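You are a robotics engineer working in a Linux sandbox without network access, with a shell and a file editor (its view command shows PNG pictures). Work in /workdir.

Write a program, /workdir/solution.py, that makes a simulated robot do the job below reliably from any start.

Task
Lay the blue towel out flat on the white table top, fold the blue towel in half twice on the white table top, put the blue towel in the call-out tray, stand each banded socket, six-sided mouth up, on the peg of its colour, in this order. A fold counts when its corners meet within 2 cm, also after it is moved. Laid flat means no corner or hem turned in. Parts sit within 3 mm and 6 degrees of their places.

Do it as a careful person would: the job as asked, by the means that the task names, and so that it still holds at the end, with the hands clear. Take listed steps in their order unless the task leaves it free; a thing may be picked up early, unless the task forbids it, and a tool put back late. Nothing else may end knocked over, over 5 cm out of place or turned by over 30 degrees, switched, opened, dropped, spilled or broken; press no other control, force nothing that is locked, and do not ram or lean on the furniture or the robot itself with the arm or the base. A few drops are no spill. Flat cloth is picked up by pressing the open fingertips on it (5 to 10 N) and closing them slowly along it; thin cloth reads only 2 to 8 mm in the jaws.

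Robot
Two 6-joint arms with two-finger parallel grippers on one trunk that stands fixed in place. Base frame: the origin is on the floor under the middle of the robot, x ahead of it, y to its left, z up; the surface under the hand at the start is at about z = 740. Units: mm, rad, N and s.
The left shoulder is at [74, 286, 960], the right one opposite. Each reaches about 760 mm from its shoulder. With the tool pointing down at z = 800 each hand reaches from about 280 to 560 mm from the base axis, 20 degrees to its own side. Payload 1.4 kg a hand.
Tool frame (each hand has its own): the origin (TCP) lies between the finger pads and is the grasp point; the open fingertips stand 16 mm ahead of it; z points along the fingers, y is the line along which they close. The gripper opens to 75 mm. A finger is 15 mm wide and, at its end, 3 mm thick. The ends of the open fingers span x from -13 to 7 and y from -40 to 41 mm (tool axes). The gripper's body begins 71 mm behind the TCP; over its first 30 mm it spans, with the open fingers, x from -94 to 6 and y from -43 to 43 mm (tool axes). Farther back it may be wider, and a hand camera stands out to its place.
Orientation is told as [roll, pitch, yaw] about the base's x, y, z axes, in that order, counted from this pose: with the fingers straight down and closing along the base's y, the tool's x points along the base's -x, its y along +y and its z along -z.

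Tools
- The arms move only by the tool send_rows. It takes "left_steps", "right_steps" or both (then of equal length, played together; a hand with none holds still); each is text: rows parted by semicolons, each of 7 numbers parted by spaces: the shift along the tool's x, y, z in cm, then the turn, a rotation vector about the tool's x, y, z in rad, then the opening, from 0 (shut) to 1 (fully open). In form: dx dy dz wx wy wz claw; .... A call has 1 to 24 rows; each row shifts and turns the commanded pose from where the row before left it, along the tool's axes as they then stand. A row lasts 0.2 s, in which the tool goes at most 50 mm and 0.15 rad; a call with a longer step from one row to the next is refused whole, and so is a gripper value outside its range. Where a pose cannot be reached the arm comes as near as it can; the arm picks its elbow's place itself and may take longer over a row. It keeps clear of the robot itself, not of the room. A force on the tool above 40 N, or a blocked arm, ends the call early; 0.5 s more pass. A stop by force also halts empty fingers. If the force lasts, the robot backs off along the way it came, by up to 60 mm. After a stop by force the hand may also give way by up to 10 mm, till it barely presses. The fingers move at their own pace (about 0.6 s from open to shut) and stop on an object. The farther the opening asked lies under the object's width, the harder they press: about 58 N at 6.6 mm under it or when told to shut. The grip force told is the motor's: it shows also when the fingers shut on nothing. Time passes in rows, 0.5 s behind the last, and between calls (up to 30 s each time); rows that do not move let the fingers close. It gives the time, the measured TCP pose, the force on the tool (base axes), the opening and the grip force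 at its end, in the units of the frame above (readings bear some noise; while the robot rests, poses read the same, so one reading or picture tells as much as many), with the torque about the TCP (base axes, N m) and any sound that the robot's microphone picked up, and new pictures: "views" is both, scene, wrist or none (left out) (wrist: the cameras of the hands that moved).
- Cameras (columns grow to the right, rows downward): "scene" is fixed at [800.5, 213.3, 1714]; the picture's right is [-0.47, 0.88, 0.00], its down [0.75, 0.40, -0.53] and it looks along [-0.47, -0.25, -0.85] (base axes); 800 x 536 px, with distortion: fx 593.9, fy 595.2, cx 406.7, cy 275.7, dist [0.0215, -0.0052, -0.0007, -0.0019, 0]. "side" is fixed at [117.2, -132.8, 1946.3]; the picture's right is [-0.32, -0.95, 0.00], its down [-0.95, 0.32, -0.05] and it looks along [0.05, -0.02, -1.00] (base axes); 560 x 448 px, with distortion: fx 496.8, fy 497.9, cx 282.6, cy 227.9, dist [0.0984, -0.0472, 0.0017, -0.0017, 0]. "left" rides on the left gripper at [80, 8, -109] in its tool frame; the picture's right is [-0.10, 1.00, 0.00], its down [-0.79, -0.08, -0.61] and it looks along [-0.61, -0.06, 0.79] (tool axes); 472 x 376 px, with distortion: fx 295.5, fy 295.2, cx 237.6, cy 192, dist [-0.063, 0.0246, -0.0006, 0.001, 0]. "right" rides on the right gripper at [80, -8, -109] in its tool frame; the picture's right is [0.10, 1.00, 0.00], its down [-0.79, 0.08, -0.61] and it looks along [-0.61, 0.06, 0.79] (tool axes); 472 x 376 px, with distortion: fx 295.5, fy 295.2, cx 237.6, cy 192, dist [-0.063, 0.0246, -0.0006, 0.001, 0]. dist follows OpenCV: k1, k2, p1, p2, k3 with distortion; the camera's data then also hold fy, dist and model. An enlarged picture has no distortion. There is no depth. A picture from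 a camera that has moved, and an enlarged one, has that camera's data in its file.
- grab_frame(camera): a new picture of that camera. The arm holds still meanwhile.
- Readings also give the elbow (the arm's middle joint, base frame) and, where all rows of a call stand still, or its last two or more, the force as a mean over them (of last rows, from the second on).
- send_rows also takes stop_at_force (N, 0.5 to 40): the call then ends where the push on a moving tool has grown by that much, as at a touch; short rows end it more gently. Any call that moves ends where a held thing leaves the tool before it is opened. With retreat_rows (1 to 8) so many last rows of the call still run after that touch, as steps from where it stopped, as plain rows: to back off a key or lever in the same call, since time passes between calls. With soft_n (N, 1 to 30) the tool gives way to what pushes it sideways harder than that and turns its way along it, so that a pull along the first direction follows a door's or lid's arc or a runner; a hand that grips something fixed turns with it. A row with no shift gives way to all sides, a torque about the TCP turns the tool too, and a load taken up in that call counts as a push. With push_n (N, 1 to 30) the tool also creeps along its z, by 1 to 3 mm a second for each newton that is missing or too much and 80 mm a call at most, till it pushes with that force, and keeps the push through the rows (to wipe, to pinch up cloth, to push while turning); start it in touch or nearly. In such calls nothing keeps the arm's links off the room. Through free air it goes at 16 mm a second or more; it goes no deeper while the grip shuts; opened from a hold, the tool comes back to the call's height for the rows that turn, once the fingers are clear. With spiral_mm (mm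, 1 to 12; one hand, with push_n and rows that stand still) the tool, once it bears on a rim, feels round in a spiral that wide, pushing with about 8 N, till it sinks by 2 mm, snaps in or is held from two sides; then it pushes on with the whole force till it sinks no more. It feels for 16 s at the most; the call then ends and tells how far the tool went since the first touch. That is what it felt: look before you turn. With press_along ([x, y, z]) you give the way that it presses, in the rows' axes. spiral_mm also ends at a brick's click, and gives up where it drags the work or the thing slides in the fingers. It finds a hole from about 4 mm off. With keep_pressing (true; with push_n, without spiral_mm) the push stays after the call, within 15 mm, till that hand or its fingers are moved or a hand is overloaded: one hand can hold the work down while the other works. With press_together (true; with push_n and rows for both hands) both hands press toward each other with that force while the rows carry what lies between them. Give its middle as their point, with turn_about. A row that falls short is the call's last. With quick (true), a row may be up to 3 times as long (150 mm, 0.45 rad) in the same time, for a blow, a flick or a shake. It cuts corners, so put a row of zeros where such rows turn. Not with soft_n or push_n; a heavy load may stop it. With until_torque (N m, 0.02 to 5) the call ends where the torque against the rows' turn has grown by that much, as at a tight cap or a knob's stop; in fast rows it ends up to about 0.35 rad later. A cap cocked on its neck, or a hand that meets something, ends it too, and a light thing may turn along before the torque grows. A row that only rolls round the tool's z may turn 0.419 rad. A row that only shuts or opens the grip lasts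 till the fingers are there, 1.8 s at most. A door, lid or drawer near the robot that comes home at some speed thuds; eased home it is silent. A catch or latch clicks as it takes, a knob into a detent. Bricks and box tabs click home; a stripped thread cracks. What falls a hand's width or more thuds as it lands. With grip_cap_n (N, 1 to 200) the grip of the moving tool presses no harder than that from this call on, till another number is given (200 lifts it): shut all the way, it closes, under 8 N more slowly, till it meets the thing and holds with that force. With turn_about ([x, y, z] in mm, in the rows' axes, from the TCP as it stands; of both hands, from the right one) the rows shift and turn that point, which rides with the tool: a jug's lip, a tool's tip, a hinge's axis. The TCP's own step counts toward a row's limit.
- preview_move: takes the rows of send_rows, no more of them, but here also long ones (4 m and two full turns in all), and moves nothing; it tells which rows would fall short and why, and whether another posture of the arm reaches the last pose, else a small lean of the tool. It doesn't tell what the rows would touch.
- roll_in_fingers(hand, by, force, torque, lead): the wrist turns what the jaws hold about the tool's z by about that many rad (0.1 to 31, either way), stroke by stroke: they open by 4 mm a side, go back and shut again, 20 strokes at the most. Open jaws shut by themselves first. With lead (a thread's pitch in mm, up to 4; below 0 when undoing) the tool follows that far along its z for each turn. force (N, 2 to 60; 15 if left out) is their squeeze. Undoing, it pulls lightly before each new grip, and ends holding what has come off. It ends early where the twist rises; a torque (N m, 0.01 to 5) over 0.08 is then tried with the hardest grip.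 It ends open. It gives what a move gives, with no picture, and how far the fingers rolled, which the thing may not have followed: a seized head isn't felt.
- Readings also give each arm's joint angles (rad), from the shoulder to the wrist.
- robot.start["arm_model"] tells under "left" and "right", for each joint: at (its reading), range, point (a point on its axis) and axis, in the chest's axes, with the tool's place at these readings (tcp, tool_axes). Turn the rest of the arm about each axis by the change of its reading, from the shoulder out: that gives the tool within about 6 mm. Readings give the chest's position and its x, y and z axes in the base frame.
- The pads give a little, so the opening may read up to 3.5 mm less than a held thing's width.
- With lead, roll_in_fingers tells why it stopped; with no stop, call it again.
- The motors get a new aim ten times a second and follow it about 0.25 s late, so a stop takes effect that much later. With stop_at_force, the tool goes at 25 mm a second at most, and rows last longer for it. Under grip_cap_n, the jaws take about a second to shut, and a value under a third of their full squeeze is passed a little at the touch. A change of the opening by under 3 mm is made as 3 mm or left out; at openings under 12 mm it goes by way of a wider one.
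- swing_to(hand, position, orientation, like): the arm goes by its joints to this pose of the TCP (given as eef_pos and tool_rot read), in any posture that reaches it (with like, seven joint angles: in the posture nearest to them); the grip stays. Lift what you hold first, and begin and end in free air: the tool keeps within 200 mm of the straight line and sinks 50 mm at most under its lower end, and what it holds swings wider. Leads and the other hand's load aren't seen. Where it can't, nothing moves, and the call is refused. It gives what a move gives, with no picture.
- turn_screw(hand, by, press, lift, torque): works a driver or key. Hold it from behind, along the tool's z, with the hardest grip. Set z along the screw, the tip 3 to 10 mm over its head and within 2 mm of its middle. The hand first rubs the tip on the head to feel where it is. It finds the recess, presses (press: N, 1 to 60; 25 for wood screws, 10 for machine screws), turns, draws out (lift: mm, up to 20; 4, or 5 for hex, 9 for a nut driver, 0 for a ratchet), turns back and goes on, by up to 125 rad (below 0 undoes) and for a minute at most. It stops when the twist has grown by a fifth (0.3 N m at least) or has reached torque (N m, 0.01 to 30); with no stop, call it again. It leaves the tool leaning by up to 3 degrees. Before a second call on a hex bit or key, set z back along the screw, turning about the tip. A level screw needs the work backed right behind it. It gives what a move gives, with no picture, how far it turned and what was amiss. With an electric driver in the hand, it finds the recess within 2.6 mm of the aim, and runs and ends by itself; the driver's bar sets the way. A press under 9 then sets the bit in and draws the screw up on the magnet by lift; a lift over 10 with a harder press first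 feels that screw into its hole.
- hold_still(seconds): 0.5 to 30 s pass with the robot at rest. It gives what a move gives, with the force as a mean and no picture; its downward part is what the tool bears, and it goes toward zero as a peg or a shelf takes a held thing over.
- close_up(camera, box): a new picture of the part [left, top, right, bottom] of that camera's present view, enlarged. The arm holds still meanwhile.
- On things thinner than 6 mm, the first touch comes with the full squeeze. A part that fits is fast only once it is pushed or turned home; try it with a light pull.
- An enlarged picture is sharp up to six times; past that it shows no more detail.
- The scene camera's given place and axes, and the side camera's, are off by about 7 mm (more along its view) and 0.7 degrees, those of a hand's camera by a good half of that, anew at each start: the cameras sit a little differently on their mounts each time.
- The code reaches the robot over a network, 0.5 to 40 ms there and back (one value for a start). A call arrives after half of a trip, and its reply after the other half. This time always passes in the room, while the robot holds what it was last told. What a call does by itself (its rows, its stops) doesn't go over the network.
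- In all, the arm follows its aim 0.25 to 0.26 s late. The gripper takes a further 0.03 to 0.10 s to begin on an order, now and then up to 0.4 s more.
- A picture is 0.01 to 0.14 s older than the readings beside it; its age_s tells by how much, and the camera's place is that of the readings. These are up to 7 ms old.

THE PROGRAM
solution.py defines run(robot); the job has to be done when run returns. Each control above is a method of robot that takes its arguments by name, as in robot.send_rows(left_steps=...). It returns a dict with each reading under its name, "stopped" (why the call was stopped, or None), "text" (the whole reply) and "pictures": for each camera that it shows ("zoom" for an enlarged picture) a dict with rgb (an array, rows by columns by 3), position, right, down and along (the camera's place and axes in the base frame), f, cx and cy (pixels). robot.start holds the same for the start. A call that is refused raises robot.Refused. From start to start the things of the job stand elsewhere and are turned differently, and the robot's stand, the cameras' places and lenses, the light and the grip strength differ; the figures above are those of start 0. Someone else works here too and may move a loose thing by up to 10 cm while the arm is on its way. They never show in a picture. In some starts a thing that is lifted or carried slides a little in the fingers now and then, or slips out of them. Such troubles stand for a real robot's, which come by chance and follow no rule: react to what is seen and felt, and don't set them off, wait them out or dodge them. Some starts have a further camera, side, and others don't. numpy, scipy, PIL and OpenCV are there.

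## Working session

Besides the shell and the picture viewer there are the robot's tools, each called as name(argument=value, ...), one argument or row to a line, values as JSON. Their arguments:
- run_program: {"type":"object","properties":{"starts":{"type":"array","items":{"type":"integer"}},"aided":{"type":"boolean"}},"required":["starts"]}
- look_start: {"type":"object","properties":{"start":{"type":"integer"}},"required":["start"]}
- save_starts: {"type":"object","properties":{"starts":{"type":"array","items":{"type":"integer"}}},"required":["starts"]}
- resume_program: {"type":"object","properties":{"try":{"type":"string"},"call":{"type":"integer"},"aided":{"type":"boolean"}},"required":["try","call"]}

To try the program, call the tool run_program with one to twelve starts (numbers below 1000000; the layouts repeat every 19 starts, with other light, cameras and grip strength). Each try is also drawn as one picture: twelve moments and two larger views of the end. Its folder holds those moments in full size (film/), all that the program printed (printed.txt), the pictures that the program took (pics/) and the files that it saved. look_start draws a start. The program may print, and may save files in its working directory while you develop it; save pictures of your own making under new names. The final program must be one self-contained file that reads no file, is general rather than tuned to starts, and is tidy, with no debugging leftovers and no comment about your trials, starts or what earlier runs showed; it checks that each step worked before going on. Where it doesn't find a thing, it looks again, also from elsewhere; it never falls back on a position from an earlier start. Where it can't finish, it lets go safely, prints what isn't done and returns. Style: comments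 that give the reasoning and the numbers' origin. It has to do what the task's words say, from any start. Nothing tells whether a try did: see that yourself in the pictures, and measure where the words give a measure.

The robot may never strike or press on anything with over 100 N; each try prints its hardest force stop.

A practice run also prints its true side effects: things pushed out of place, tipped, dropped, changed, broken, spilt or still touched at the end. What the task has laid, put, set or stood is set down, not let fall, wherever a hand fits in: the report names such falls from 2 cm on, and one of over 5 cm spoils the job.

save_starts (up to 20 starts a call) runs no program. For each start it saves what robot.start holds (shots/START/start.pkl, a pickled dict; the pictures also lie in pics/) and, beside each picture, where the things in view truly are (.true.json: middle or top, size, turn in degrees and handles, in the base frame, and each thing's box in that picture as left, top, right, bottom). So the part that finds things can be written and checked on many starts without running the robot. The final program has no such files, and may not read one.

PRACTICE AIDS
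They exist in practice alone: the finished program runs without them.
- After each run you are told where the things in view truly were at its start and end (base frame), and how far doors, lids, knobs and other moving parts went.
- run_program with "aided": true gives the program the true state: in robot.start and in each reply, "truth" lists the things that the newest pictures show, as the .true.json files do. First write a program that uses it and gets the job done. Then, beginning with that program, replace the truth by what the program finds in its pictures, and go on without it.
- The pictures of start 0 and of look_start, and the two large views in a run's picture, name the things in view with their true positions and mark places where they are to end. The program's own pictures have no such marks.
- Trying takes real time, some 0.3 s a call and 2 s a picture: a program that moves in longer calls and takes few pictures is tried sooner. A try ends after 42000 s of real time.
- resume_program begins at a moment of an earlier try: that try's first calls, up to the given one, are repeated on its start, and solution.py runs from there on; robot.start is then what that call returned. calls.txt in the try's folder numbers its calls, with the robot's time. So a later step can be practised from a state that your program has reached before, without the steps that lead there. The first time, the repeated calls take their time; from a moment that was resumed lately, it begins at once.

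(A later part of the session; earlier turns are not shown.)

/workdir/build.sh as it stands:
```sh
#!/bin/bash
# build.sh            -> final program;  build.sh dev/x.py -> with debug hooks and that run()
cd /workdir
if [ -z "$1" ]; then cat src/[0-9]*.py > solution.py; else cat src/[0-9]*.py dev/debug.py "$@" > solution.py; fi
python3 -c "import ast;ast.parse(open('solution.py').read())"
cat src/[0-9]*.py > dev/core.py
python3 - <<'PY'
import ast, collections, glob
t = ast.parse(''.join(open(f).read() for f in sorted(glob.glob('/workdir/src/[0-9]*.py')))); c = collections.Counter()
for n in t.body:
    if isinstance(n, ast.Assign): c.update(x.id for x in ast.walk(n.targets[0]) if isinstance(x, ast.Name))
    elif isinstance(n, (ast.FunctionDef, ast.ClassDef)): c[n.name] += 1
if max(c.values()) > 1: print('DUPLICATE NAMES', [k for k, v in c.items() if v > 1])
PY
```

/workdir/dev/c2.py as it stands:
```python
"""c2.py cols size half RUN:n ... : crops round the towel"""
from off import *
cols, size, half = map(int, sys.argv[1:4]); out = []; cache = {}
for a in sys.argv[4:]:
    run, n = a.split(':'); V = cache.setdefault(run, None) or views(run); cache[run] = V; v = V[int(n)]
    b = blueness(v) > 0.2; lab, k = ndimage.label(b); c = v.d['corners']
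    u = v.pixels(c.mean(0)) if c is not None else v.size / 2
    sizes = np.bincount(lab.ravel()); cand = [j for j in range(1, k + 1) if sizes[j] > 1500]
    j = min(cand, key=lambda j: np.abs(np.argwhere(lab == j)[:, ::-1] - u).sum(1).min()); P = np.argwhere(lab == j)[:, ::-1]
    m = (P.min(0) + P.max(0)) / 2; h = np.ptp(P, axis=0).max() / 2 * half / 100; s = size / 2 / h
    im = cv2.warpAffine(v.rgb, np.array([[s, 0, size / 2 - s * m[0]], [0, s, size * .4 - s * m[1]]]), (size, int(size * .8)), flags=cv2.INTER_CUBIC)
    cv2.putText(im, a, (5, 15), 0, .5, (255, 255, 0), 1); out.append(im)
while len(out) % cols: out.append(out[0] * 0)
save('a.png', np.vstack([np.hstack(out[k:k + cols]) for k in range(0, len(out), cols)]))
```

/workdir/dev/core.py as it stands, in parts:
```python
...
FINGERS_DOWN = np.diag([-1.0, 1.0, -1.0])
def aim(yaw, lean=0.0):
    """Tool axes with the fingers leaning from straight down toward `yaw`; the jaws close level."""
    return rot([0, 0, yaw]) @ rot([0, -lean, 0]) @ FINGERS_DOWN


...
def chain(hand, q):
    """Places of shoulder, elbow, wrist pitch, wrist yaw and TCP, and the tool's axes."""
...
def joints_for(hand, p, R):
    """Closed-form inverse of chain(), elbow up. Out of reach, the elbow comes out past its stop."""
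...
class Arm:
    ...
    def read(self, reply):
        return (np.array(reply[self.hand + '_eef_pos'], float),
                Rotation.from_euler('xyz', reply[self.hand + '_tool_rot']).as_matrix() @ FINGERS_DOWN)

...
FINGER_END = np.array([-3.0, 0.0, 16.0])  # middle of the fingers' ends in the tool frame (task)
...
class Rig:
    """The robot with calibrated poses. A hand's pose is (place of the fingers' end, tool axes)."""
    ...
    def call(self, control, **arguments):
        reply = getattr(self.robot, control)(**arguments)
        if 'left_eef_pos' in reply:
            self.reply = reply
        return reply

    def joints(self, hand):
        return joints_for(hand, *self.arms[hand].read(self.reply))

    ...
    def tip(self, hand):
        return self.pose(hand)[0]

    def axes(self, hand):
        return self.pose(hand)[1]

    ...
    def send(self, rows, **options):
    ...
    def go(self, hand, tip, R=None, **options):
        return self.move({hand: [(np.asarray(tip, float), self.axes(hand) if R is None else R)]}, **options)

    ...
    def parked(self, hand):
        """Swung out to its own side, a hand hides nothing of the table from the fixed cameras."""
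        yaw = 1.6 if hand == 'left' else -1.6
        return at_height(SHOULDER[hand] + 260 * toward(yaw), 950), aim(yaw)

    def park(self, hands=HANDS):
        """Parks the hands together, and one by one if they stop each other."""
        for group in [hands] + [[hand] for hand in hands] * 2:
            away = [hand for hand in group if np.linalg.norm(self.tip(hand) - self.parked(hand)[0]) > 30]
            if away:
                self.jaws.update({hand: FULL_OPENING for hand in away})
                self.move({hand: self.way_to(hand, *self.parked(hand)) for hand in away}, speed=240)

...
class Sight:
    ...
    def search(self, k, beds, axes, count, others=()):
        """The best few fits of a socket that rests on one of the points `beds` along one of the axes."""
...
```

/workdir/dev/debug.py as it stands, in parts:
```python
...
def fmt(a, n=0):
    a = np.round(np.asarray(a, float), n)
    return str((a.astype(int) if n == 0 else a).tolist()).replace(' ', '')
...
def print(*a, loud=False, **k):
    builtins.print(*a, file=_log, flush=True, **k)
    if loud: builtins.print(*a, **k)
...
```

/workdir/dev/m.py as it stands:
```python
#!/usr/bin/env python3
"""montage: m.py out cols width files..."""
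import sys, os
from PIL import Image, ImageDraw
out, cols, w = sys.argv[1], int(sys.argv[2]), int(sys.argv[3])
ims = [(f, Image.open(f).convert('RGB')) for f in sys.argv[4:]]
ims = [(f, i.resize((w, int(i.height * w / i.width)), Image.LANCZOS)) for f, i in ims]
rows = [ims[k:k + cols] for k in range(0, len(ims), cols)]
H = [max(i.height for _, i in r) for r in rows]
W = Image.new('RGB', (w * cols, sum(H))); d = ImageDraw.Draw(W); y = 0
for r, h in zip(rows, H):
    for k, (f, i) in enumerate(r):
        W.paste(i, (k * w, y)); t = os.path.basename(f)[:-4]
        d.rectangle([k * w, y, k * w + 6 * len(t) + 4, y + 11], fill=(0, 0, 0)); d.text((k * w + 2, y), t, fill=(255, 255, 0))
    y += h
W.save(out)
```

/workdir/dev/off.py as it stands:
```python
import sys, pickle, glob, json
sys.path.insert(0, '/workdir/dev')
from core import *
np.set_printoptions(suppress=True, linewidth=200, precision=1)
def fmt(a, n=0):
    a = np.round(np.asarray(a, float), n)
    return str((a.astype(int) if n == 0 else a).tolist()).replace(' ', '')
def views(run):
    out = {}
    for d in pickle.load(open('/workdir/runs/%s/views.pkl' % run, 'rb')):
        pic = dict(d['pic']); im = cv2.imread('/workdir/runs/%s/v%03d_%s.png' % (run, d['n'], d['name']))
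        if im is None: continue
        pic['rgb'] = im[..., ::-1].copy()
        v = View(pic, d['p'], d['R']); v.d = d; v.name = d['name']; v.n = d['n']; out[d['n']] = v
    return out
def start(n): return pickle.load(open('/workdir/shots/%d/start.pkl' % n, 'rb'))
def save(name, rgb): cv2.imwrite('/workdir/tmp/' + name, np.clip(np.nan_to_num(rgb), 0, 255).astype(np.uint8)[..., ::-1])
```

View /workdir/tmp/a.png

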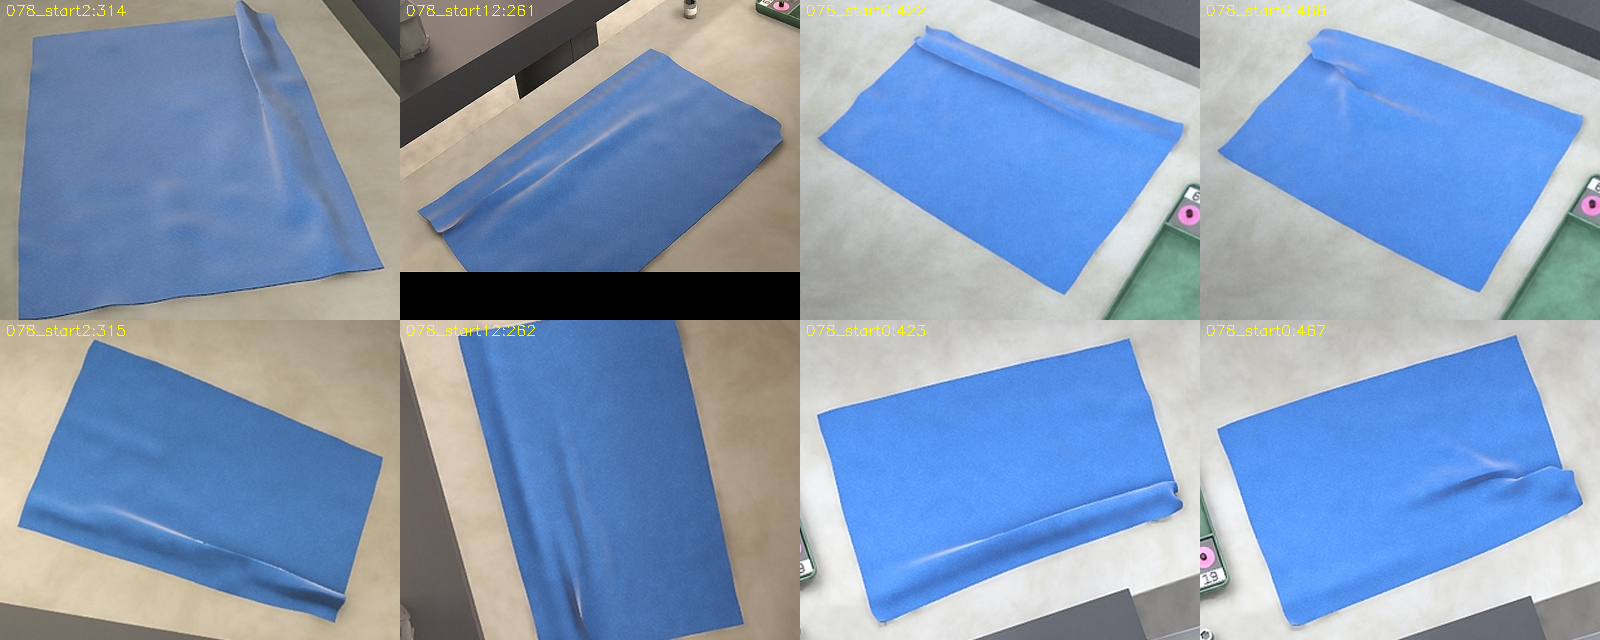

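```bash
cd /workdir/dev && cat > shear.py <<'EOF'
import sys, glob, re, numpy as np
for d in sorted(sum([glob.glob('/workdir/runs/%s_start*' % r) for r in sys.argv[1:]], []), key=lambda d: int(d.split('start')[1])):
    L = open(d + '/log.txt').read().split('\n'); tip = {}; out = []
    for i, l in enumerate(L):
        if re.match(r'  #(\d+) ', l):
            for h, p in re.findall(r'([lr]) (\[[-\d,]+\]) F', l): tip[h] = np.array(eval(p))
        if l.startswith('span') and 'towel' in L[i + 1] and 'None' not in l:
            c = np.array(eval(L[i + 1].split()[1])); k = [np.linalg.norm(c - tip[h], axis=1).argmin() for h in 'lr']
            if (k[0] - k[1]) % 2 == 0: out.append('D%d:%s' % (k[0] % 2, l.split()[1][:3]))
        if l.startswith('flat?') and 'towel' in L[i - 1] and float(l.split()[5]) > 0.975:
            c = np.array(eval(L[i - 1].split()[1]))[:, :2]; D = np.linalg.norm(c[:, None] - c, axis=-1)
            near = np.argsort(c[:, 0])[:2]; nl = near[c[near, 1].argmax()]; e = D[0, 2] - D[1, 3]
            out.append('[02-13=%+.0f s=%+.0f]' % (e, e * (1 if nl % 2 == 0 else -1) * 522 / 432 / 2))
    print(d.split('/')[-1], ' '.join(out))
EOF
python3 shear.py 065 078
```

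```text
065_start0 D0:417 [02-13=+10 s=-6]
078_start0 D0:413 D0:415 [02-13=+13 s=-8] [02-13=+17 s=-10] [02-13=+5 s=+3] D1:459 D1:457
065_start1 D0:434 [02-13=+10 s=-6]
078_start1 D0:421 D0:429 D0:427 D0:394 D0:439 [02-13=+8 s=+5]
065_start2 D1:384 D1:373 D0:447
078_start2 D1:444 [02-13=-2 s=-1]
065_start3 D0:294 D0:410 D0:436 D0:427 D0:434
078_start3 D0:357 D1:397 D0:457 D0:396 D0:424 D0:460 D0:428 D1:401 D0:433 D0:453 D1:421
065_start4 D0:385 D0:440 D0:422 D0:417 D0:429
078_start4 D1:506 D1:421 D1:463 D0:440 D0:413 D0:444 D0:464 D1:451 D1:384
065_start5 D0:360 [02-13=+7 s=-4] D0:430
078_start5 
065_start7 D0:351 [02-13=+6 s=-4] D1:252 D0:456
078_start7 D0:350 D0:420 [02-13=+5 s=-3]
065_start10 D0:347 [02-13=+9 s=+5]
078_start10 D0:383 D0:416 [02-13=+7 s=-5] D0:338 D0:384 D0:418 D1:391 [02-13=+1 s=+0] [02-13=+1 s=+0] [02-13=-3 s=-2] D1:365 D1:309
065_start11 D0:388 [02-13=+50 s=-30] [02-13=+8 s=+5] D0:453
078_start11 D0:420 D0:500 [02-13=+16 s=-10]
065_start12 D0:443 D0:350 D0:305 D0:335 D0:381 D1:403 [02-13=+1 s=+1]
078_start12 D1:436 D1:432 [02-13=+24 s=-14] [02-13=+25 s=-15] D1:442 [02-13=+23 s=-14] D0:414 D0:468
065_start16 D0:404 [02-13=+11 s=-6] D1:421 D0:420
078_start16 D0:394 D1:415 [02-13=+25 s=+15] [02-13=+24 s=+15] [02-13=+14 s=-9] D1:417
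065_start17 D0:418 D1:453 D1:439 D0:288 D0:423
078_start17 D1:422 D0:420 D0:427 D0:407 [02-13=+23 s=-14] [02-13=+28 s=+17] [02-13=+20 s=-12] D0:408 [02-13=+21 s=-13]
```

```bash
cd /workdir && for r in 103_start7 104_start7 105_start16 106_start11 107_start16; do echo "== $r"; grep -h "^SNAP\|^EXP" runs/$r/log.txt | sed 's/gap.*//' | cut -c1-150; done
```

```text
== 103_start7
EXP {'run': '065_start7', 'call': 150, 'loud': True, 'done': 0}
SNAP end0 175     towel [[414,-588,741],[421,-581,743],[466,-148,743],[465,-154,741]] 0.51 top 758.0 apart ['10', '443']
SNAP scooped 189 [[437,143,1],[428,149,3],[0,159,2],[6,156,1]] r[30,36,27] o2.3 
SNAP turned 193 [[439,139,1],[432,144,2],[456,156,1],[444,159,6]] r[430,28,13] o2.3 
SNAP end1 199 [[451,112,1],[445,118,2],[470,127,1],[458,131,6]]  
SNAP scooped 211 [[469,105,1],[463,110,2],[488,120,1],[472,125,6]] r[294,101,25] o10.7 
SNAP dragged 214 [[34,364,5],[35,364,12],[51,356,31],[31,373,33]] r[-122,402,27] o3.2 
SNAP end2 220 [[34,364,5],[34,364,12],[51,356,31],[31,373,33]]  
== 104_start7
EXP {'run': '065_start7', 'call': 150, 'loud': True, 'done': 0}
SNAP end0 175     towel [[415,-587,741],[421,-580,743],[468,-148,742],[467,-153,741]] 0.51 top 758.0 apart ['9', '442']
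SNAP scooped 189 [[437,143,1],[430,148,3],[1,160,2],[7,156,1]] r[29,36,26] o2.0 
SNAP turned 193 [[441,138,1],[434,143,3],[458,152,1],[441,162,6]] r[429,29,13] o2.0 
SNAP end1 199 [[455,111,1],[448,116,3],[474,122,1],[459,132,5]]  
SNAP scooped 211 [[469,110,1],[463,114,3],[488,122,1],[471,132,5]] r[298,100,26] o10.7 
SNAP dragged 214 [[31,355,5],[32,359,6],[49,351,21],[33,370,26]] r[-124,400,29] o3.8 
SNAP end2 220 [[27,356,5],[27,359,6],[46,353,17],[26,369,25]]  
== 105_start16
EXP {'run': '065_start16', 'call': 157, 'loud': True, 'done': 0}
SNAP end0 182     towel [[464,-152,742],[465,-156,741],[470,-593,741],[473,-582,741]] 0.51 top 754.0 apart ['11', '441']
SNAP scooped 196 [[4,156,2],[8,155,1],[437,142,1],[426,145,1]] r[32,29,28] o2.1 
SNAP turned 200 [[448,142,4],[432,152,5],[439,140,1],[430,143,2]] r[426,8,13] o2.1 
SNAP end1 206 [[461,117,4],[448,128,5],[453,116,1],[443,119,2]]  
SNAP scooped 218 [[482,102,4],[468,113,6],[473,101,1],[464,105,2]] r[297,92,25] o10.5 
SNAP dragged 221 [[-94,254,23],[-120,256,26],[-99,254,16],[-104,254,16]] r[-279,186,22] o10.2 
SNAP end2 227 [[-94,254,23],[-119,256,26],[-98,254,16],[-104,254,16]]  
== 106_start11
EXP {'run': '065_start11', 'call': 202, 'loud': True, 'done': 0}
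SNAP end0 227     towel [[399,170,741],[401,167,745],[432,-268,744],[428,-267,741]] 0.51 top 757.0 apart ['5', '440']
SNAP scooped 241 [[-7,145,1],[-7,145,3],[429,146,4],[427,142,1]] r[22,32,24] o2.6 
SNAP turned 245 [[448,147,4],[450,134,1],[433,147,3],[431,143,1]] r[420,19,16] o2.6 
SNAP end1 251 [[447,147,4],[450,134,1],[432,147,3],[430,144,1]]  
SNAP scooped 263 [[461,131,3],[473,108,1],[458,125,3],[456,122,1]] l[284,113,24] o4.2 
SNAP dragged 266 [[-76,321,7],[-54,297,7],[-66,312,7],[-66,309,5]] l[-252,264,27] o4.2 
SNAP end2 272 [[-76,321,7],[-54,297,7],[-66,312,7],[-66,309,5]]  
== 107_start16
EXP {'run': '065_start16', 'call': 157, 'loud': True, 'done': 0}
SNAP end0 182     towel [[465,-152,742],[464,-156,741],[468,-593,741],[472,-582,741]] 0.5 top 755.0 apart ['11', '441']
SNAP scooped 196 [[1,152,2],[6,151,1],[434,142,1],[422,144,1]] r[32,28,27] o2.1 
SNAP turned 200 [[444,141,4],[430,148,7],[436,138,1],[427,142,2]] r[417,8,17] o2.1 
SNAP end1 206 [[444,142,4],[430,149,7],[436,139,1],[427,142,2]]  
SNAP scooped 218 [[457,133,4],[444,139,7],[449,131,1],[440,133,2]] r[272,63,26] o10.5 
SNAP dragged 221 [[-108,247,9],[-130,251,11],[-115,245,5],[-123,245,6]] r[-295,154,23] o10.5 
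SNAP end2 227 [[-108,246,10],[-130,251,11],[-115,245,5],[-124,245,6]]  
```

```bash
cd /workdir/dev && cat > lay4.py <<'EOF'
"""events per lay attempt"""
import sys, glob, re, numpy as np
for d in sorted(glob.glob('/workdir/runs/%s_start*' % sys.argv[1]), key=lambda d: int(d.split('start')[1])):
    if len(sys.argv) > 2 and d.split('start')[1] not in sys.argv[2:]: continue
    L = open(d + '/log.txt').read().split('\n'); tip = {}; out = []; n = 0; ev = []; first = True
    for i, l in enumerate(L):
        m = re.match(r'  #(\d+) ', l)
        if m:
            n = m.group(1)
            for h, p in re.findall(r'([lr]) (\[[-\d,]+\]) F', l): tip[h] = np.array(eval(p))
            if 'left the tool' in l and re.search(r'o0\.\d g', l): ev.append('slip')
            if 'passed its limit' in l: ev.append('FORCE')
        if l.startswith('survey') and not ev: ev = ['#' + l.split()[2]]
        if l.startswith('near hem'): first = False
        if l.startswith('lowest'): ev.append('low')
        if l.startswith('hem ends'): ev.append('E%.1f' % max([float(x) for x in re.findall(r'\] ([\d.]+) ', l)] + [0]))
        if l.startswith('span') and 'towel' in L[i + 1]:
            c = np.array(eval(L[i + 1].split()[1])); D = [np.linalg.norm(c - tip[h], axis=1) for h in 'lr']; k = [x.argmin() for x in D]
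            ev.append('%s(%.0f,%.0f)%s' % ('=' if k[0] == k[1] else 'D' if (k[0] - k[1]) % 2 == 0 else 'L' if sum(k) == 3 else 'S', D[0].min(), D[1].min(), l.split()[1][:3]))
        if l.startswith('LAY'):
            nxt = next((x.split()[5][:4] for x in L[i:] if x.startswith('flat?')), '')
            if first: out.append(' '.join(ev) + (' X' if l.split()[2] in ('None', 'False') else ' ok' + nxt))
            ev = []; first = True
        if l.startswith('flat?') and len(ev) <= 1: ev = ['#' + L[i - 2].split()[2]] if L[i - 2].startswith('survey') else ev
    print(d.split('start')[1] + ':', ' | '.join(out[:12]))
EOF
python3 lay4.py 078
```

```text
0: #85 low D(25,73)413 E0.4 E0.9 L(20,18)361 ok0.57 | #316 slip low D(24,31)415 E0.8 L(25,25)376 ok0.62 | #645 low D(26,38)459 E1.0 L(26,23)398 ok0.49 | #703 low D(23,18)457 E1.0 L(19,22)391 ok
1: #88 low low D(46,28)421 E0.5 E0.8 L(41,16)373 ok0.56 | #193 low low low X | #262 low D(24,33)427 E0.0 E0.9 L(17,20)373 ok0.28 | #326 low low low L(23,37)408 E0.0 E0.0 X | #408 low D(27,37)394 E0.0 X | #453 low D(31,25)439 E0.6 E1.0 L(28,16)381 ok0.63
2: #51 slip slip low X | #223 low D(34,72)444 E0.0 E1.0 L(34,19)392 ok0.64
3: #60 low D(28,141)357 E1.0 L(27,25)379 ok0.52 | #129 low low D(22,24)397 E0.0 X | #188 X | #194 low D(27,29)457 E0.5 E0.0 X | #243 low D(51,36)396 E0.0 X | #284 low low D(28,54)424 E0.6 E0.8 L(27,60)386 ok0.54 | #363 low D(28,19)460 E0.8 L(29,19)413 E1.0 D(28,65)428 E0.6 E0.9 L(33,23)392 ok0.64 | #518 low low L(43,86)348 E0.9 D(59,24)401 ok0.38 | #594 low D(30,47)433 E0.7 E0.9 L(26,28)392 ok0.51 | #668 low low D(38,21)453 E0.6 E0.9 L(35,23)381 ok0.53 | #748 low D(25,16)421 E0.9 L(24,19)376 ok
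4: #69 low L(84,88)408 E0.0 E0.8 D(83,28)506 E0.0 E0.8 L(83,20)417 E0.0 E0.0 X | #170 low D(35,31)421 E0.0 E0.8 L(30,19)407 E0.0 E0.8 D(30,49)463 E1.0 X | #269 X | #282 low D(35,25)440 E0.5 E0.4 X | #330 low D(43,75)413 E0.5 E0.8 L(36,46)381 ok0.42 | #395 low D(24,21)444 E0.6 E0.9 L(19,26)352 ok0.55 | #495 low D(25,22)451 E0.0 E0.9 L(27,33)352 ok0.65 | #639 low low D(2,72)384 E0.9 L(6,52)330 ok
5: #60 X | #96 X | #131 X | FORCE FORCE X | #189 X | #199 X | #209 X | #219 X | #229 X | #239 X | #249 X | #259 X
7: #60 low D(24,170)350 E0.0 X | #110 low D(19,26)420 E0.0 E0.7 L(17,27)376 ok0.63
10: #60 low D(17,65)383 E0.4 X | #104 low D(20,21)416 E0.9 L(19,28)387 ok0.62 | #268 low low D(17,106)338 E0.0 X | #331 low low D(46,80)384 E0.0 X | #415 low low D(24,17)418 E0.0 E0.0 X | #478 X | #482 low D(25,11)391 E1.0 L(24,26)370 ok0.61 | #666 low D(20,142)365 E0.2 X
11: #53 low D(19,80)420 E0.6 E0.9 L(16,17)404 E0.0 E0.9 D(14,28)500 E0.9 L(15,24)399 ok0.56
12: #53 slip low L(24,71)302 E0.0 X | #117 X | #125 low D(28,42)436 E0.0 E0.0 X | #175 low D(35,35)432 E0.9 L(31,21)383 ok0.60 | #365 low D(33,16)442 E1.0 L(21,18)369 ok0.67 | #543 low D(31,85)414 E1.0 L(30,18)381 ok0.53 | #606 low D(36,35)468 E0.8 L(31,29)360 ok0.58
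16: #70 low D(28,85)394 E0.0 X | #111 low slip X | #148 low low low X | #225 low D(32,43)415 E0.0 E0.8 L(31,15)341 ok0.63 | #467 low L(98,25)378 E0.0 X | #605 low low low low D(6,41)417 E1.0 L(5,45)315 ok0.63
17: #86 low D(32,29)422 E1.0 L(28,21)393 ok0.48 | #156 low D(22,107)420 E0.0 E0.0 X | #214 low D(34,32)427 E0.0 E0.0 X | #262 low D(48,47)407 E0.7 E0.7 L(46,30)369 ok0.58 | #496 low D(32,68)408 E0.9 L(25,19)365 ok0.58
```

```bash
cd /workdir/dev && python3 c2.py 4 400 125 078_start3:129 078_start3:363 078_start3:668 078_start3:748 078_start12:606 078_start17:156 078_start0:703 078_start4:395 078_start3:518 078_start16:605 078_start1:193 078_start1:326 2>&1 | tail -3
```

```text
(no output)
```

View /workdir/tmp/a.png

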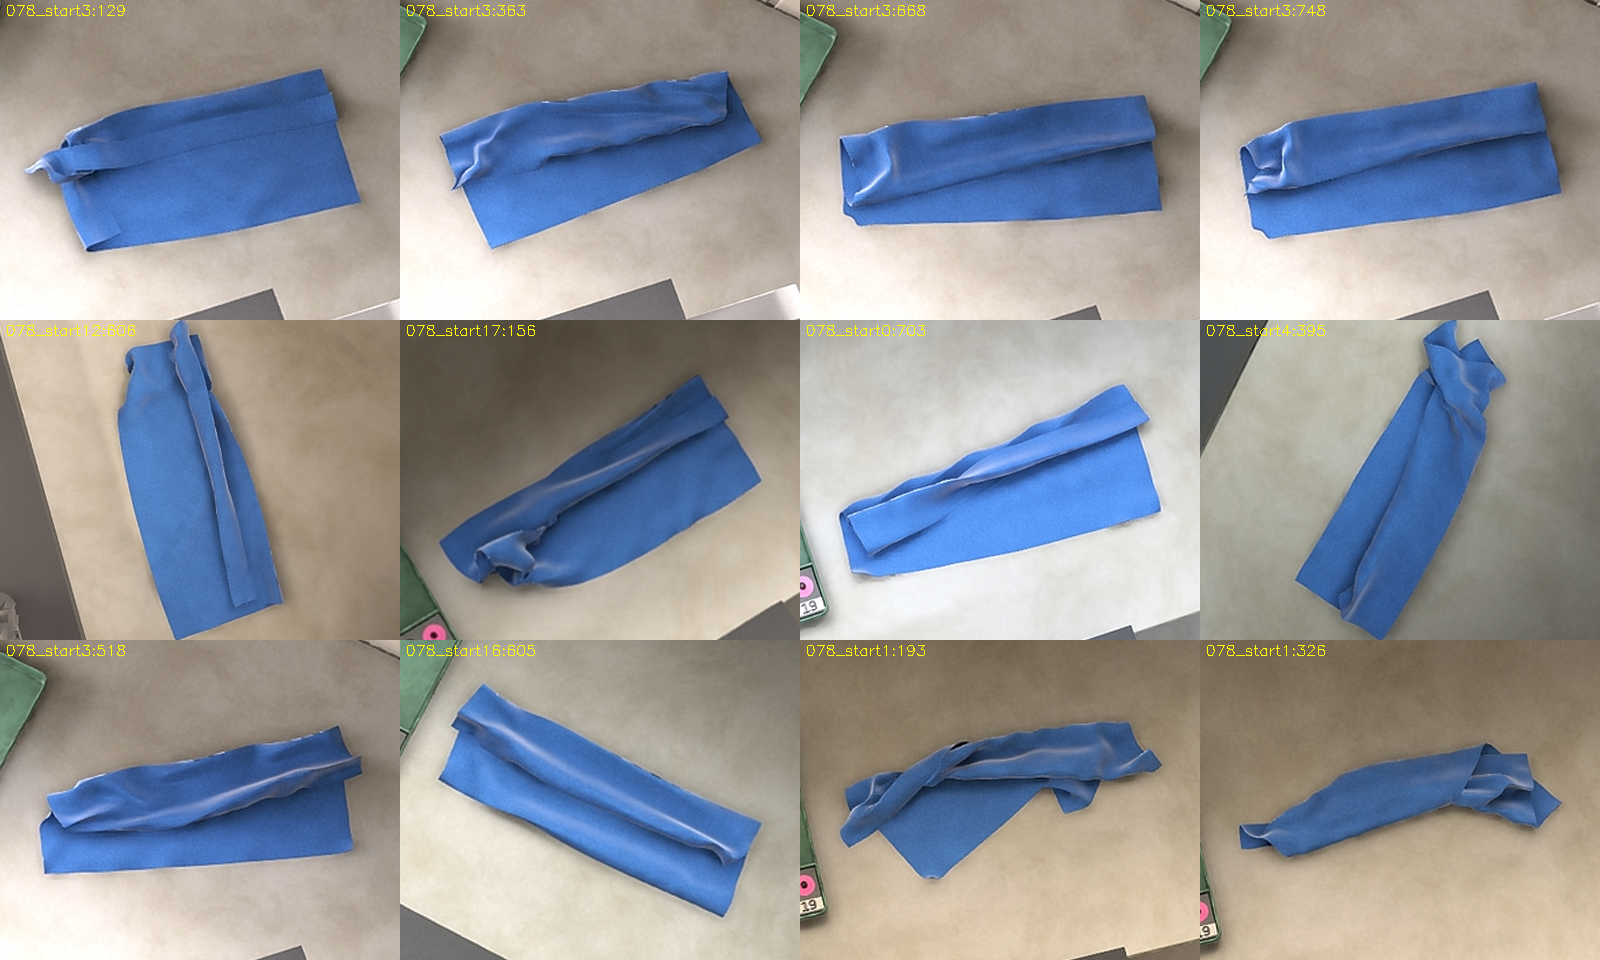

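```bash
cd /workdir && cat > dev/p43.py <<'EOF'
@guarded
def run(robot):
    rig = Rig(robot)
    def show(w):
        r = rig.reply; t = r['text']
        print(w, 't%.1f' % r['clock'], fmt(r['right_eef_pos']), fmt(r['right_joint angles'], 2), r['stopped'], '|', t[:t.find('clock')][:420].replace('\n', ' / '), loud=True)
    rig.park(); show('parked'); print('mine', fmt(rig.joints('right'), 2), loud=True)
    rig.go('right', [330, -300, 950], aim(0)); show('front')
    rig.send({'right': [np.r_[rig.axes('right').T @ [-2, 0, 0], 0, 0, 0, 1]] * 14}); show('into shoulder')
    rig.send({'right': [np.r_[rig.axes('right').T @ [2, 0, 0], 0, 0, 0, 1]] * 3}); show('60 back')
    rig.go('right', [330, -300, 950], aim(0)); show('front')
    rig.send({'right': [np.r_[rig.axes('right').T @ [2.5, 0, 0], 0, 0, 0, 1]] * 16}); show('too far')
    rig.send({'right': [np.r_[rig.axes('right').T @ [-2, 0, 0], 0, 0, 0, 1]] * 3}); show('60 back')
    q = joints_for('right', *(lambda t, R: (t - R @ FINGER_END, R))(*rig.parked('right'))); p, R = chain('right', q)
    rig.call('swing_to', hand='right', position=p[4].tolist(), orientation=Rotation.from_matrix(R @ FINGERS_DOWN).as_euler('xyz').tolist()); show('swung')
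EOF
./build.sh dev/p43.py
```

```text
(no output)
```

run_program(
  starts=[5],
  aided=true,
)

```text
start 5: the program ran to its end; ended at 16 s after 8 calls; force stops 0; side effects: none; picture: runs/109_start5/film.png
truly, at the start (base frame, mm): blue towel middle [336.0, -342.0, 767.0], its own corners [[467.0, -307.0, 747.0], [353.0, -331.0, 741.0], [210.0, -360.0, 741.0], [279.0, -274.0, 741.0]], 17% lying open; white table top top [304.0, -545.0, 740.0], turned 45.0 degrees; call-out tray top [678.0, -141.0, 744.0], turned -135.0 degrees; red banded socket middle [553.0, 61.0, 755.0], turned -154.0 degrees; blue banded socket middle [471.0, -11.0, 755.0], turned -113.0 degrees; green banded socket middle [590.0, 155.0, 755.0], turned 116.0 degrees; yellow banded socket middle [518.0, 34.0, 755.0], turned -24.0 degrees; purple banded socket middle [450.0, 35.0, 755.0], turned 6.0 degrees; orange banded socket middle [547.0, 113.0, 755.0], turned 176.0 degrees; white banded socket middle [410.0, -40.0, 755.0], turned 108.0 degrees; black banded socket middle [384.0, -80.0, 755.0], turned -65.0 degrees; pink banded socket middle [602.0, 74.0, 755.0], turned -143.0 degrees; call-out tray middle [654.0, -117.0, 754.0], turned -135.0 degrees
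truly, at the end (base frame, mm): blue towel middle [336.0, -342.0, 767.0], its own corners [[467.0, -307.0, 747.0], [353.0, -331.0, 741.0], [210.0, -360.0, 741.0], [279.0, -274.0, 741.0]], 17% lying open; white table top top [304.0, -545.0, 740.0], turned 45.0 degrees; call-out tray top [678.0, -141.0, 744.0], turned -135.0 degrees; red banded socket middle [553.0, 61.0, 755.0], turned -154.0 degrees; blue banded socket middle [471.0, -11.0, 755.0], turned -113.0 degrees; green banded socket middle [590.0, 155.0, 755.0], turned 116.0 degrees; yellow banded socket middle [518.0, 34.0, 755.0], turned -24.0 degrees; purple banded socket middle [450.0, 35.0, 755.0], turned 6.0 degrees; orange banded socket middle [547.0, 113.0, 755.0], turned 176.0 degrees; white banded socket middle [410.0, -40.0, 755.0], turned 108.0 degrees; black banded socket middle [384.0, -80.0, 755.0], turned -65.0 degrees; pink banded socket middle [602.0, 74.0, 755.0], turned -143.0 degrees; folded orange t-shirt middle [-190.0, -855.0, 769.0], turned -134.0 degrees; folded orange t-shirt middle [-174.0, -864.0, 749.0], turned -136.0 degrees
parked t3.4 [53,-556,968] [-1.6,0.1,0.0,1.77,1.26,1.57,0.0] None | 
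mine [-1.6,0.1,1.77,1.27,-0.0,0.0]
front t6.7 [328,-302,968] [-0.01,0.14,0.0,1.72,1.26,1.57,-0.0] None | 
into shoulder t9.3 [137,-302,969] [-0.02,-0.62,0.0,2.29,1.45,1.57,-0.02] None | 
60 back t10.5 [196,-302,968] [-0.01,-0.37,0.0,2.17,1.33,1.57,-0.01] None | 
front t11.8 [328,-300,969] [-0.0,0.15,0.0,1.71,1.28,1.57,-0.0] None | 
too far t13.6 [463,-300,968] [-0.0,0.74,0.0,0.86,1.53,1.57,-0.0] None | 
60 back t14.7 [402,-300,967] [-0.0,0.44,0.0,1.34,1.36,1.57,-0.0] None | 
swung t16.5 [52,-558,966] [-1.6,0.12,0.0,1.76,1.27,1.58,0.0] None |
```

```bash
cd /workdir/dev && cat > short.py <<'EOF'
import sys, glob, re
for d in sorted(glob.glob('/workdir/runs/%s_start*' % sys.argv[1]), key=lambda d: int(d.split('start')[1])):
    T = [0] + [float(l.split()[1]) for l in open(d + '/calls.txt') if l.strip()]; out = []
    for l in open(d + '/log.txt'):
        m = re.match(r'  #(\d+) t\d+ r(\d+) ', l)
        if m and 'stopped' not in l:
            n, r = map(int, m.groups())
            if n < len(T) and T[n] - T[n - 1] < 0.2 * r + 0.3: out.append('#%d r%d %.1fs %s' % (n, r, T[n] - T[n - 1], ''.join(a + b for a, b in re.findall(r'([lr]) (\[[-\d,]+\]) F', l))))
    print(d.split('start')[1], len(out), ' | '.join(out[:5]))
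EOF
python3 short.py 078
```

```text
0 4 #114 r12 1.5s r[372,-575,1081] | #550 r12 2.5s r[369,-568,1047] | #675 r12 2.5s r[379,-621,1078] | #732 r12 2.5s r[378,-621,1080]
1 3 #184 r12 1.1s r[347,-599,1046] | #705 r6 1.1s r[216,262,787] | #723 r5 1.0s r[220,263,789]
2 0 
3 10 #224 r12 2.1s r[301,-683,1081] | #354 r12 1.2s r[299,-608,1111] | #393 r12 2.7s r[298,-683,1082] | #394 r12 1.1s r[297,-683,1080] | #432 r12 1.7s r[299,-647,1112]
4 1 #275 r3 0.9s r[253,-16,776]
5 998 #88 r24 3.5s r[293,-263,1002] | #89 r24 0.7s r[293,-263,1002] | #90 r24 0.8s r[293,-263,1001] | #123 r24 3.7s r[282,-261,976] | #124 r24 0.7s r[282,-261,976]
7 0 
10 9 #90 r12 1.6s r[352,-632,1075] | #132 r12 1.1s r[356,-667,1078] | #151 r12 1.7s r[345,-640,1109] | #176 r12 2.5s r[341,-639,1047] | #177 r12 0.9s r[342,-641,1046]
11 1 #135 r12 1.3s r[355,-533,1124]
12 0 
16 3 #119 r8 0.8s r[242,-140,774] | #120 r10 0.9s r[241,-140,773] | #679 r12 1.9s r[354,-586,1080]
17 3 #128 r12 1.0s r[372,-584,1075] | #243 r12 1.5s r[367,-591,1074] | #548 r24 5.0s l[486,-136,820]r[503,-520,824]
```

```bash
cd /workdir && cat src/74_handle.py
```

```text
# ----------------------------------------------------------------------------------------------
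# Handling the sockets
# ----------------------------------------------------------------------------------------------

class Sockets(SocketMap):
    """`held` is a gripped socket's middle and mouth in the tool's axes, counted from the fingers' end."""

    def __init__(self, shop):
        super().__init__(shop)
        self.held, self.width = None, 0.0

    def hover(self, hand, k, yaw, lean, **how):
        """Opens the hand over a socket and inspects it."""
        rig = self.rig
        self.use(hand)
        tip, R, _ = self.grip(k, self.places[k], self.mouths[k], yaw, lean)
        pose = rig.within_reach(hand, self.over(tip, R), R, 0.03)
        rig.jaws[hand] = FULL_OPENING
        rig.move({hand: rig.way_to(hand, *pose, CARRY_Z + 25)}, speed=240, rest=1)
        if not rig.reached(hand, pose[0]):
            self.blocked.append((hand, tip, yaw))
            return False
        return self.inspect(hand, k, **how)

    def examine(self, k):
        """Looks along a lying socket, so as to see into one of its ends."""
        centre, mouth, obstacles = self.places[k], self.mouths[k], self.obstacles(k)
        choices = [(cost + 3 * abs(lean - 0.3), hand, yaw, lean) for hand in HANDS for lean in LEANS[5:] for quarter in (0, 2)
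                   for cost, yaw in [self.best_grip(hand, k, centre + 15 * UP, mouth, lean, 10, obstacles, quarter)] if cost < np.inf]
        return not choices or self.hover(min(choices)[1], k, *min(choices)[2:], doubt=0.0)

    def holds(self):
        rig = self.rig
        return rig.jaws[self.hand] == 0 and abs(rig.opening(self.hand) + 1.2 - self.width) < 4  # the pads give by about 1.2 mm

    def held_pose(self):
        tip, R = self.rig.pose(self.hand)
        return tip + R @ self.held[0], R @ self.held[1]

    def move(self, k, allowed):
        """Makes one move with a socket. Tells whether that went as planned; None if there is no move to make."""
        if not upright(self.mouths[k]) and not self.examine(k):
            return False
        for _ in range(3):  # what the hand's camera shows may call for another grip
            plan, centre, mouth = self.plan(k, allowed), self.places[k], self.mouths[k]
            print('PLAN', COLOURS[k], plan and (plan[0][0], fmt(plan[0][1:], 2), fmt(plan[1][0]), fmt(plan[1][1:], 2)))
            if plan is None:
                self.doubts.append((k, centre))
                return None
            (hand, yaw, lean), (goal, last_yaw, last_lean) = plan
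            if not self.hover(hand, k, yaw, lean):
                return False
            if dist(self.places[k], centre) < 8 and self.mouths[k] @ mouth > 0.95:
                break
        else:
            return False
        if not upright(mouth):
            yaw += wrap(heading(self.mouths[k]) - heading(mouth))
        if not self.take(k, yaw, lean):
            return False
        if dist(goal, self.peg(k)) < 1:
            return self.put_on_peg(k, aim(last_yaw, last_lean))
        return self.set_down(k, goal, aim(last_yaw, last_lean))

    def roomy_opening(self, k, tip, R, spares):
        obstacles = self.obstacles(k)
        return self.width + max(spares, key=lambda spare: min(self.finger_gap(tip, R, self.width + spare, obstacles), 4) + spare / 7)

    def take(self, k, yaw, lean):
        rig, hand, centre, mouth = self.rig, self.hand, self.places[k], self.mouths[k]
        tip, R, self.width = self.grip(k, centre, mouth, yaw, lean)
        rig.jaws[hand] = self.roomy_opening(k, tip, R, (24, 19, 14, 10, 8))
        above = [rig.within_reach(hand, at_height(tip, self.over(tip, R)[2] - 5), R, 0.0), (tip + 28 * UP, R)]
        if not (rig.move({hand: above}, speed=100, rest=1)['stopped'] or rig.go(hand, tip, R, speed=SLOW)['stopped']) \
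                and np.linalg.norm(rig.tip(hand) - tip) < 7:
            rig.set_jaws(hand, [0] * 3)
            tip, R = rig.pose(hand)
            self.held = (centre - tip) @ R * [1, 0, 1], gripped(mouth, R)
            self.width = 2 * (HALF_LENGTH if self.held[1][1] else RADII[k])
            if self.holds():
                del self.places[k]
                return True
        self.release(k)
        return False

    def release(self, k):
        rig, hand = self.rig, self.hand
        tip, R = rig.pose(hand)
        opening = max(self.roomy_opening(k, tip, R, (20, 14, 10, 6)), rig.jaws[hand])
        rig.set_jaws(hand, [self.width + 2, opening, opening] if self.holds() else [opening] * 2)
        rig.move({hand: [(at_height(tip, self.over(tip, R)[2] - 5), R), rig.within_reach(hand, self.over(tip, R), R, 0.03)]}, speed=100, rest=1)

    def carry(self, k, over, R):
        """Carries the socket to over a place. If it slips out, a survey will tell where it went."""
        rig, hand = self.rig, self.hand
        tip = at_height(over, CARRY_Z + HALF_LENGTH) - R @ self.held[0]
        for _ in range(3):
            stopped = rig.move({hand: rig.way_to(hand, tip, R, tip[2])}, speed=120, rest=1)['stopped']
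            if not (stopped and self.holds()):
                break
        if not self.holds():
            print('SLIP', COLOURS[k], fmt(rig.tip(hand)))
            self.release(k)
        elif not rig.reached(hand, tip):
            self.blocked.append((hand, tip, yaw_of(R)))
        return self.holds()

    def press_down(self, force, rows, **options):
        self.rig.set_jaws(self.hand, [0] * rows, push_n=force, press_along=(self.rig.axes(self.hand).T @ -UP).tolist(), **options)

    def see_held(self, k, sights, shift=np.zeros(3)):
        """Updates the socket's pose in the fingers, where it may have slid down. The sights show the hand less `shift`."""
        (centre, axis), (tip, R) = self.held_pose(), self.rig.pose(self.hand)
        spread = np.diag([2.5, 1.0, 2.5]) @ R.T
        fits = [sights[0].refine(k, centre - shift - slid * UP, axis, spread, 0.03, helpers=sights[1:]) for slid in (0, 7)]
        score, seen, axis = fits[1] if fits[1][0] > fits[0][0] + 0.03 else fits[0]
        print('held %.2f' % score, len(sights), fmt(seen + shift - centre, 1), fmt(axis, 2))
        if score > 0.7 * FAIR_FIT:
            self.held = (seen + shift - tip) @ R, axis @ R
        return score > 0.7 * FAIR_FIT

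    def set_down(self, k, goal, R):
        rig, hand = self.rig, self.hand
        if not self.carry(k, goal, R):
            return False
        centre = self.held_pose()[0]
        self.see_held(k, [Sight(rig.look_at(hand, centre + 36 * BOX), centre)])
        axis = R @ self.held[1]
        rig.go(hand, at_height(goal, TABLE_Z + resting_height(k, axis) + 7) - R @ self.held[0], R, speed=SLOW)
        self.press_down(2.0, 7)
        self.release(k)
        self.mouths[k] = UP * np.sign(axis[2]) if abs(axis[2]) > 0.8 else unit(at_height(axis, 0))
        self.places[k] = at_height(goal, TABLE_Z + resting_height(k, self.mouths[k]))
        return self.inspect(hand, k)

    def line_up(self, k):
        """Where the fingers' end will be with the socket home, or None if socket or peg are not as they should be.

        Pictures that show both leave the arm's errors out. A leaning hand's camera sees them from the
        side and cannot tell the depth well, but then it leaves the fixed cameras a free view.
        """
        rig, hand, rail, peg = self.rig, self.hand, self.shop.rail, self.shop.rail.place(PEGS[k])
        centre, arm = self.held_pose()[0], rig.body(hand, *rig.pose(hand))
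        scene = np.vstack([centre + 34 * BOX, peg + BOX * [25, 55, 0] @ rail.R.T])
        sights = [Sight(rig.look_at(hand, scene), centre)]
        shift = sights[0].agree_with(rail, peg, 60)
        if shift is None:
            return None
        for name in rig.fixed:
            if np.linalg.norm(np.cross(arm - centre, unit(rig.fixed[name].p - centre)), axis=1).min() > 35:
                sight = Sight(rig.look_at(name, scene), centre)
                sights += [sight] * (sight.agree_with(rail, peg, 90) is not None)
        seen = self.see_held(k, sights, shift)
        centre, axis = self.held_pose()
        check_held(k, peg + shift - (centre - HALF_LENGTH * axis))
        return rig.tip(hand) + peg + shift - (centre - HALF_LENGTH * axis) if seen and axis[2] > 0.99 else None

    def put_on_peg(self, k, R):
        """Pushes the socket home. Caught on its peg's top it stands some 10 mm higher, and would topple if let go."""
        rig, hand = self.rig, self.hand
        for force in (5.0, 9.0, 14.0):
            if not self.carry(k, self.peg(k), R):
                return False
            home = self.line_up(k)
            if home is None:
                break
            for _ in range(4):  # each step makes good what the last one fell short of
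                rig.go(hand, home + (PEG_HEIGHT + 7) * UP, speed=SLOW, rest=1)
                if dist(rig.tip(hand), home) < 1.2:
                    break
            rig.go(hand, home + (PEG_HEIGHT + 2) * UP, speed=SLOW)
            print('  over', fmt(rig.tip(hand) - home, 1), _)
            for options in ({}, {'spiral_mm': 4})[:1 + (force > 5)]:
                self.press_down(force, 4 if options else 10, **options)
                print('pressed', fmt(rig.tip(hand) - home, 1), options); check_one(k, self.peg(k))
                if self.holds() and rig.tip(hand)[2] < home[2] + 6:
                    self.release(k)
                    self.places[k], self.mouths[k] = self.peg(k), UP
                    self.seated.add(k)
                    if not self.on_pegs(hand, [k]):
                        self.check_pegs()
                    return k in self.seated
        if self.holds():
            self.shop.follow_tray()
            for spot in self.free_spots(k, self.peg(k)):
                cost, yaw = self.best_grip(hand, k, spot + HALF_LENGTH * UP, UP, np.arcsin(R[:, 2] @ toward(yaw_of(R))), 8, self.obstacles(k))
                if cost < 8:
                    self.set_down(k, spot, rot([0, 0, yaw - yaw_of(R)]) @ R)
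                    return False
            raise GiveUp('there is no place to set the %s socket down' % COLOURS[k])
        self.release(k)
        return False

    def work_on(self, k, done, allowed=None):
        for _ in range(6):
            if k not in self.places or done() or self.shop.out_of_time():
                return
            outcome = self.move(k, allowed)
            if outcome is None:
                return
            if not outcome:
                self.failures[k] += 1
                self.survey([k])

    def clear(self, in_the_way):
        """Moves aside the sockets whose places pass a test, which takes a place and a margin."""
        for k in list(self.places):
            self.work_on(k, lambda: not in_the_way(self.places[k], 0), lambda spot: not in_the_way(spot, 15))

    def stand_all(self):
        """Returns the colours that are not done.

        What has fallen into the tray goes first, as it may block a peg. The rest go from the pink
        end on, as the wide sockets leave the fingers least room.
        """
        for _ in range(6):
            waiting = [k for k in range(8, -1, -1) if k not in self.seated]
            if not waiting or self.shop.out_of_time():
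                break
            self.survey(waiting)
            for k in sorted(waiting, key=lambda k: k in self.places and self.shop.rail.tray_gap(self.places[k]) > 0):
                self.work_on(k, lambda: k in self.seated)
            self.check_pegs()
        return [COLOURS[k] for k in range(9) if k not in self.seated]
```

```bash
cd /workdir && ls runs/078_start5/v0[78]*_left.png | tr '\n' ' ' && python3 dev/m.py tmp/a.png 4 400 runs/078_start5/v07[4-9]_left.png runs/078_start5/v08[0-3]_left.png runs/078_start5/v11[0-9]_left.png; sed -n 30,39p runs/078_start5/log.txt | cut -c1-120
```

```text
runs/078_start5/v077_left.png runs/078_start5/v080_left.png runs/078_start5/v083_left.png   #65 t120 r1 r [418,-316,786] F[0,0,2] o48.1 g0 
  #66 t122 r3 r [420,-316,754] F[0,-1,2] o48.1 g0 
  #67 t122 r1 r [419,-318,748] F[-4,1,9] o48.1 g0 
  #68 t124 r8 r [419,-319,748] F[1,1,11] o48.1 g0 
  #69 t127 r11 r [415,-322,749] F[0,1,4] o19.3 g3 stopped in row 5 (right hand): the held thing left the tool; the comma
  #70 t134 r6 r [414,-322,748] F[0,0,10] o4.1 g12 
  #71 t134 r1 r [415,-321,763] F[1,0,-2] o3.5 g9 
  #72 t140 r24 r [372,-253,1274] F[0,-2,-5] o3.2 g8 
  #73 t142 r6 r [372,-255,1498] F[1,-2,1] o3.2 g8 
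  #74 t147 r24 l [290,12,1029] F[-3,3,-2] o75.0 g0 
```

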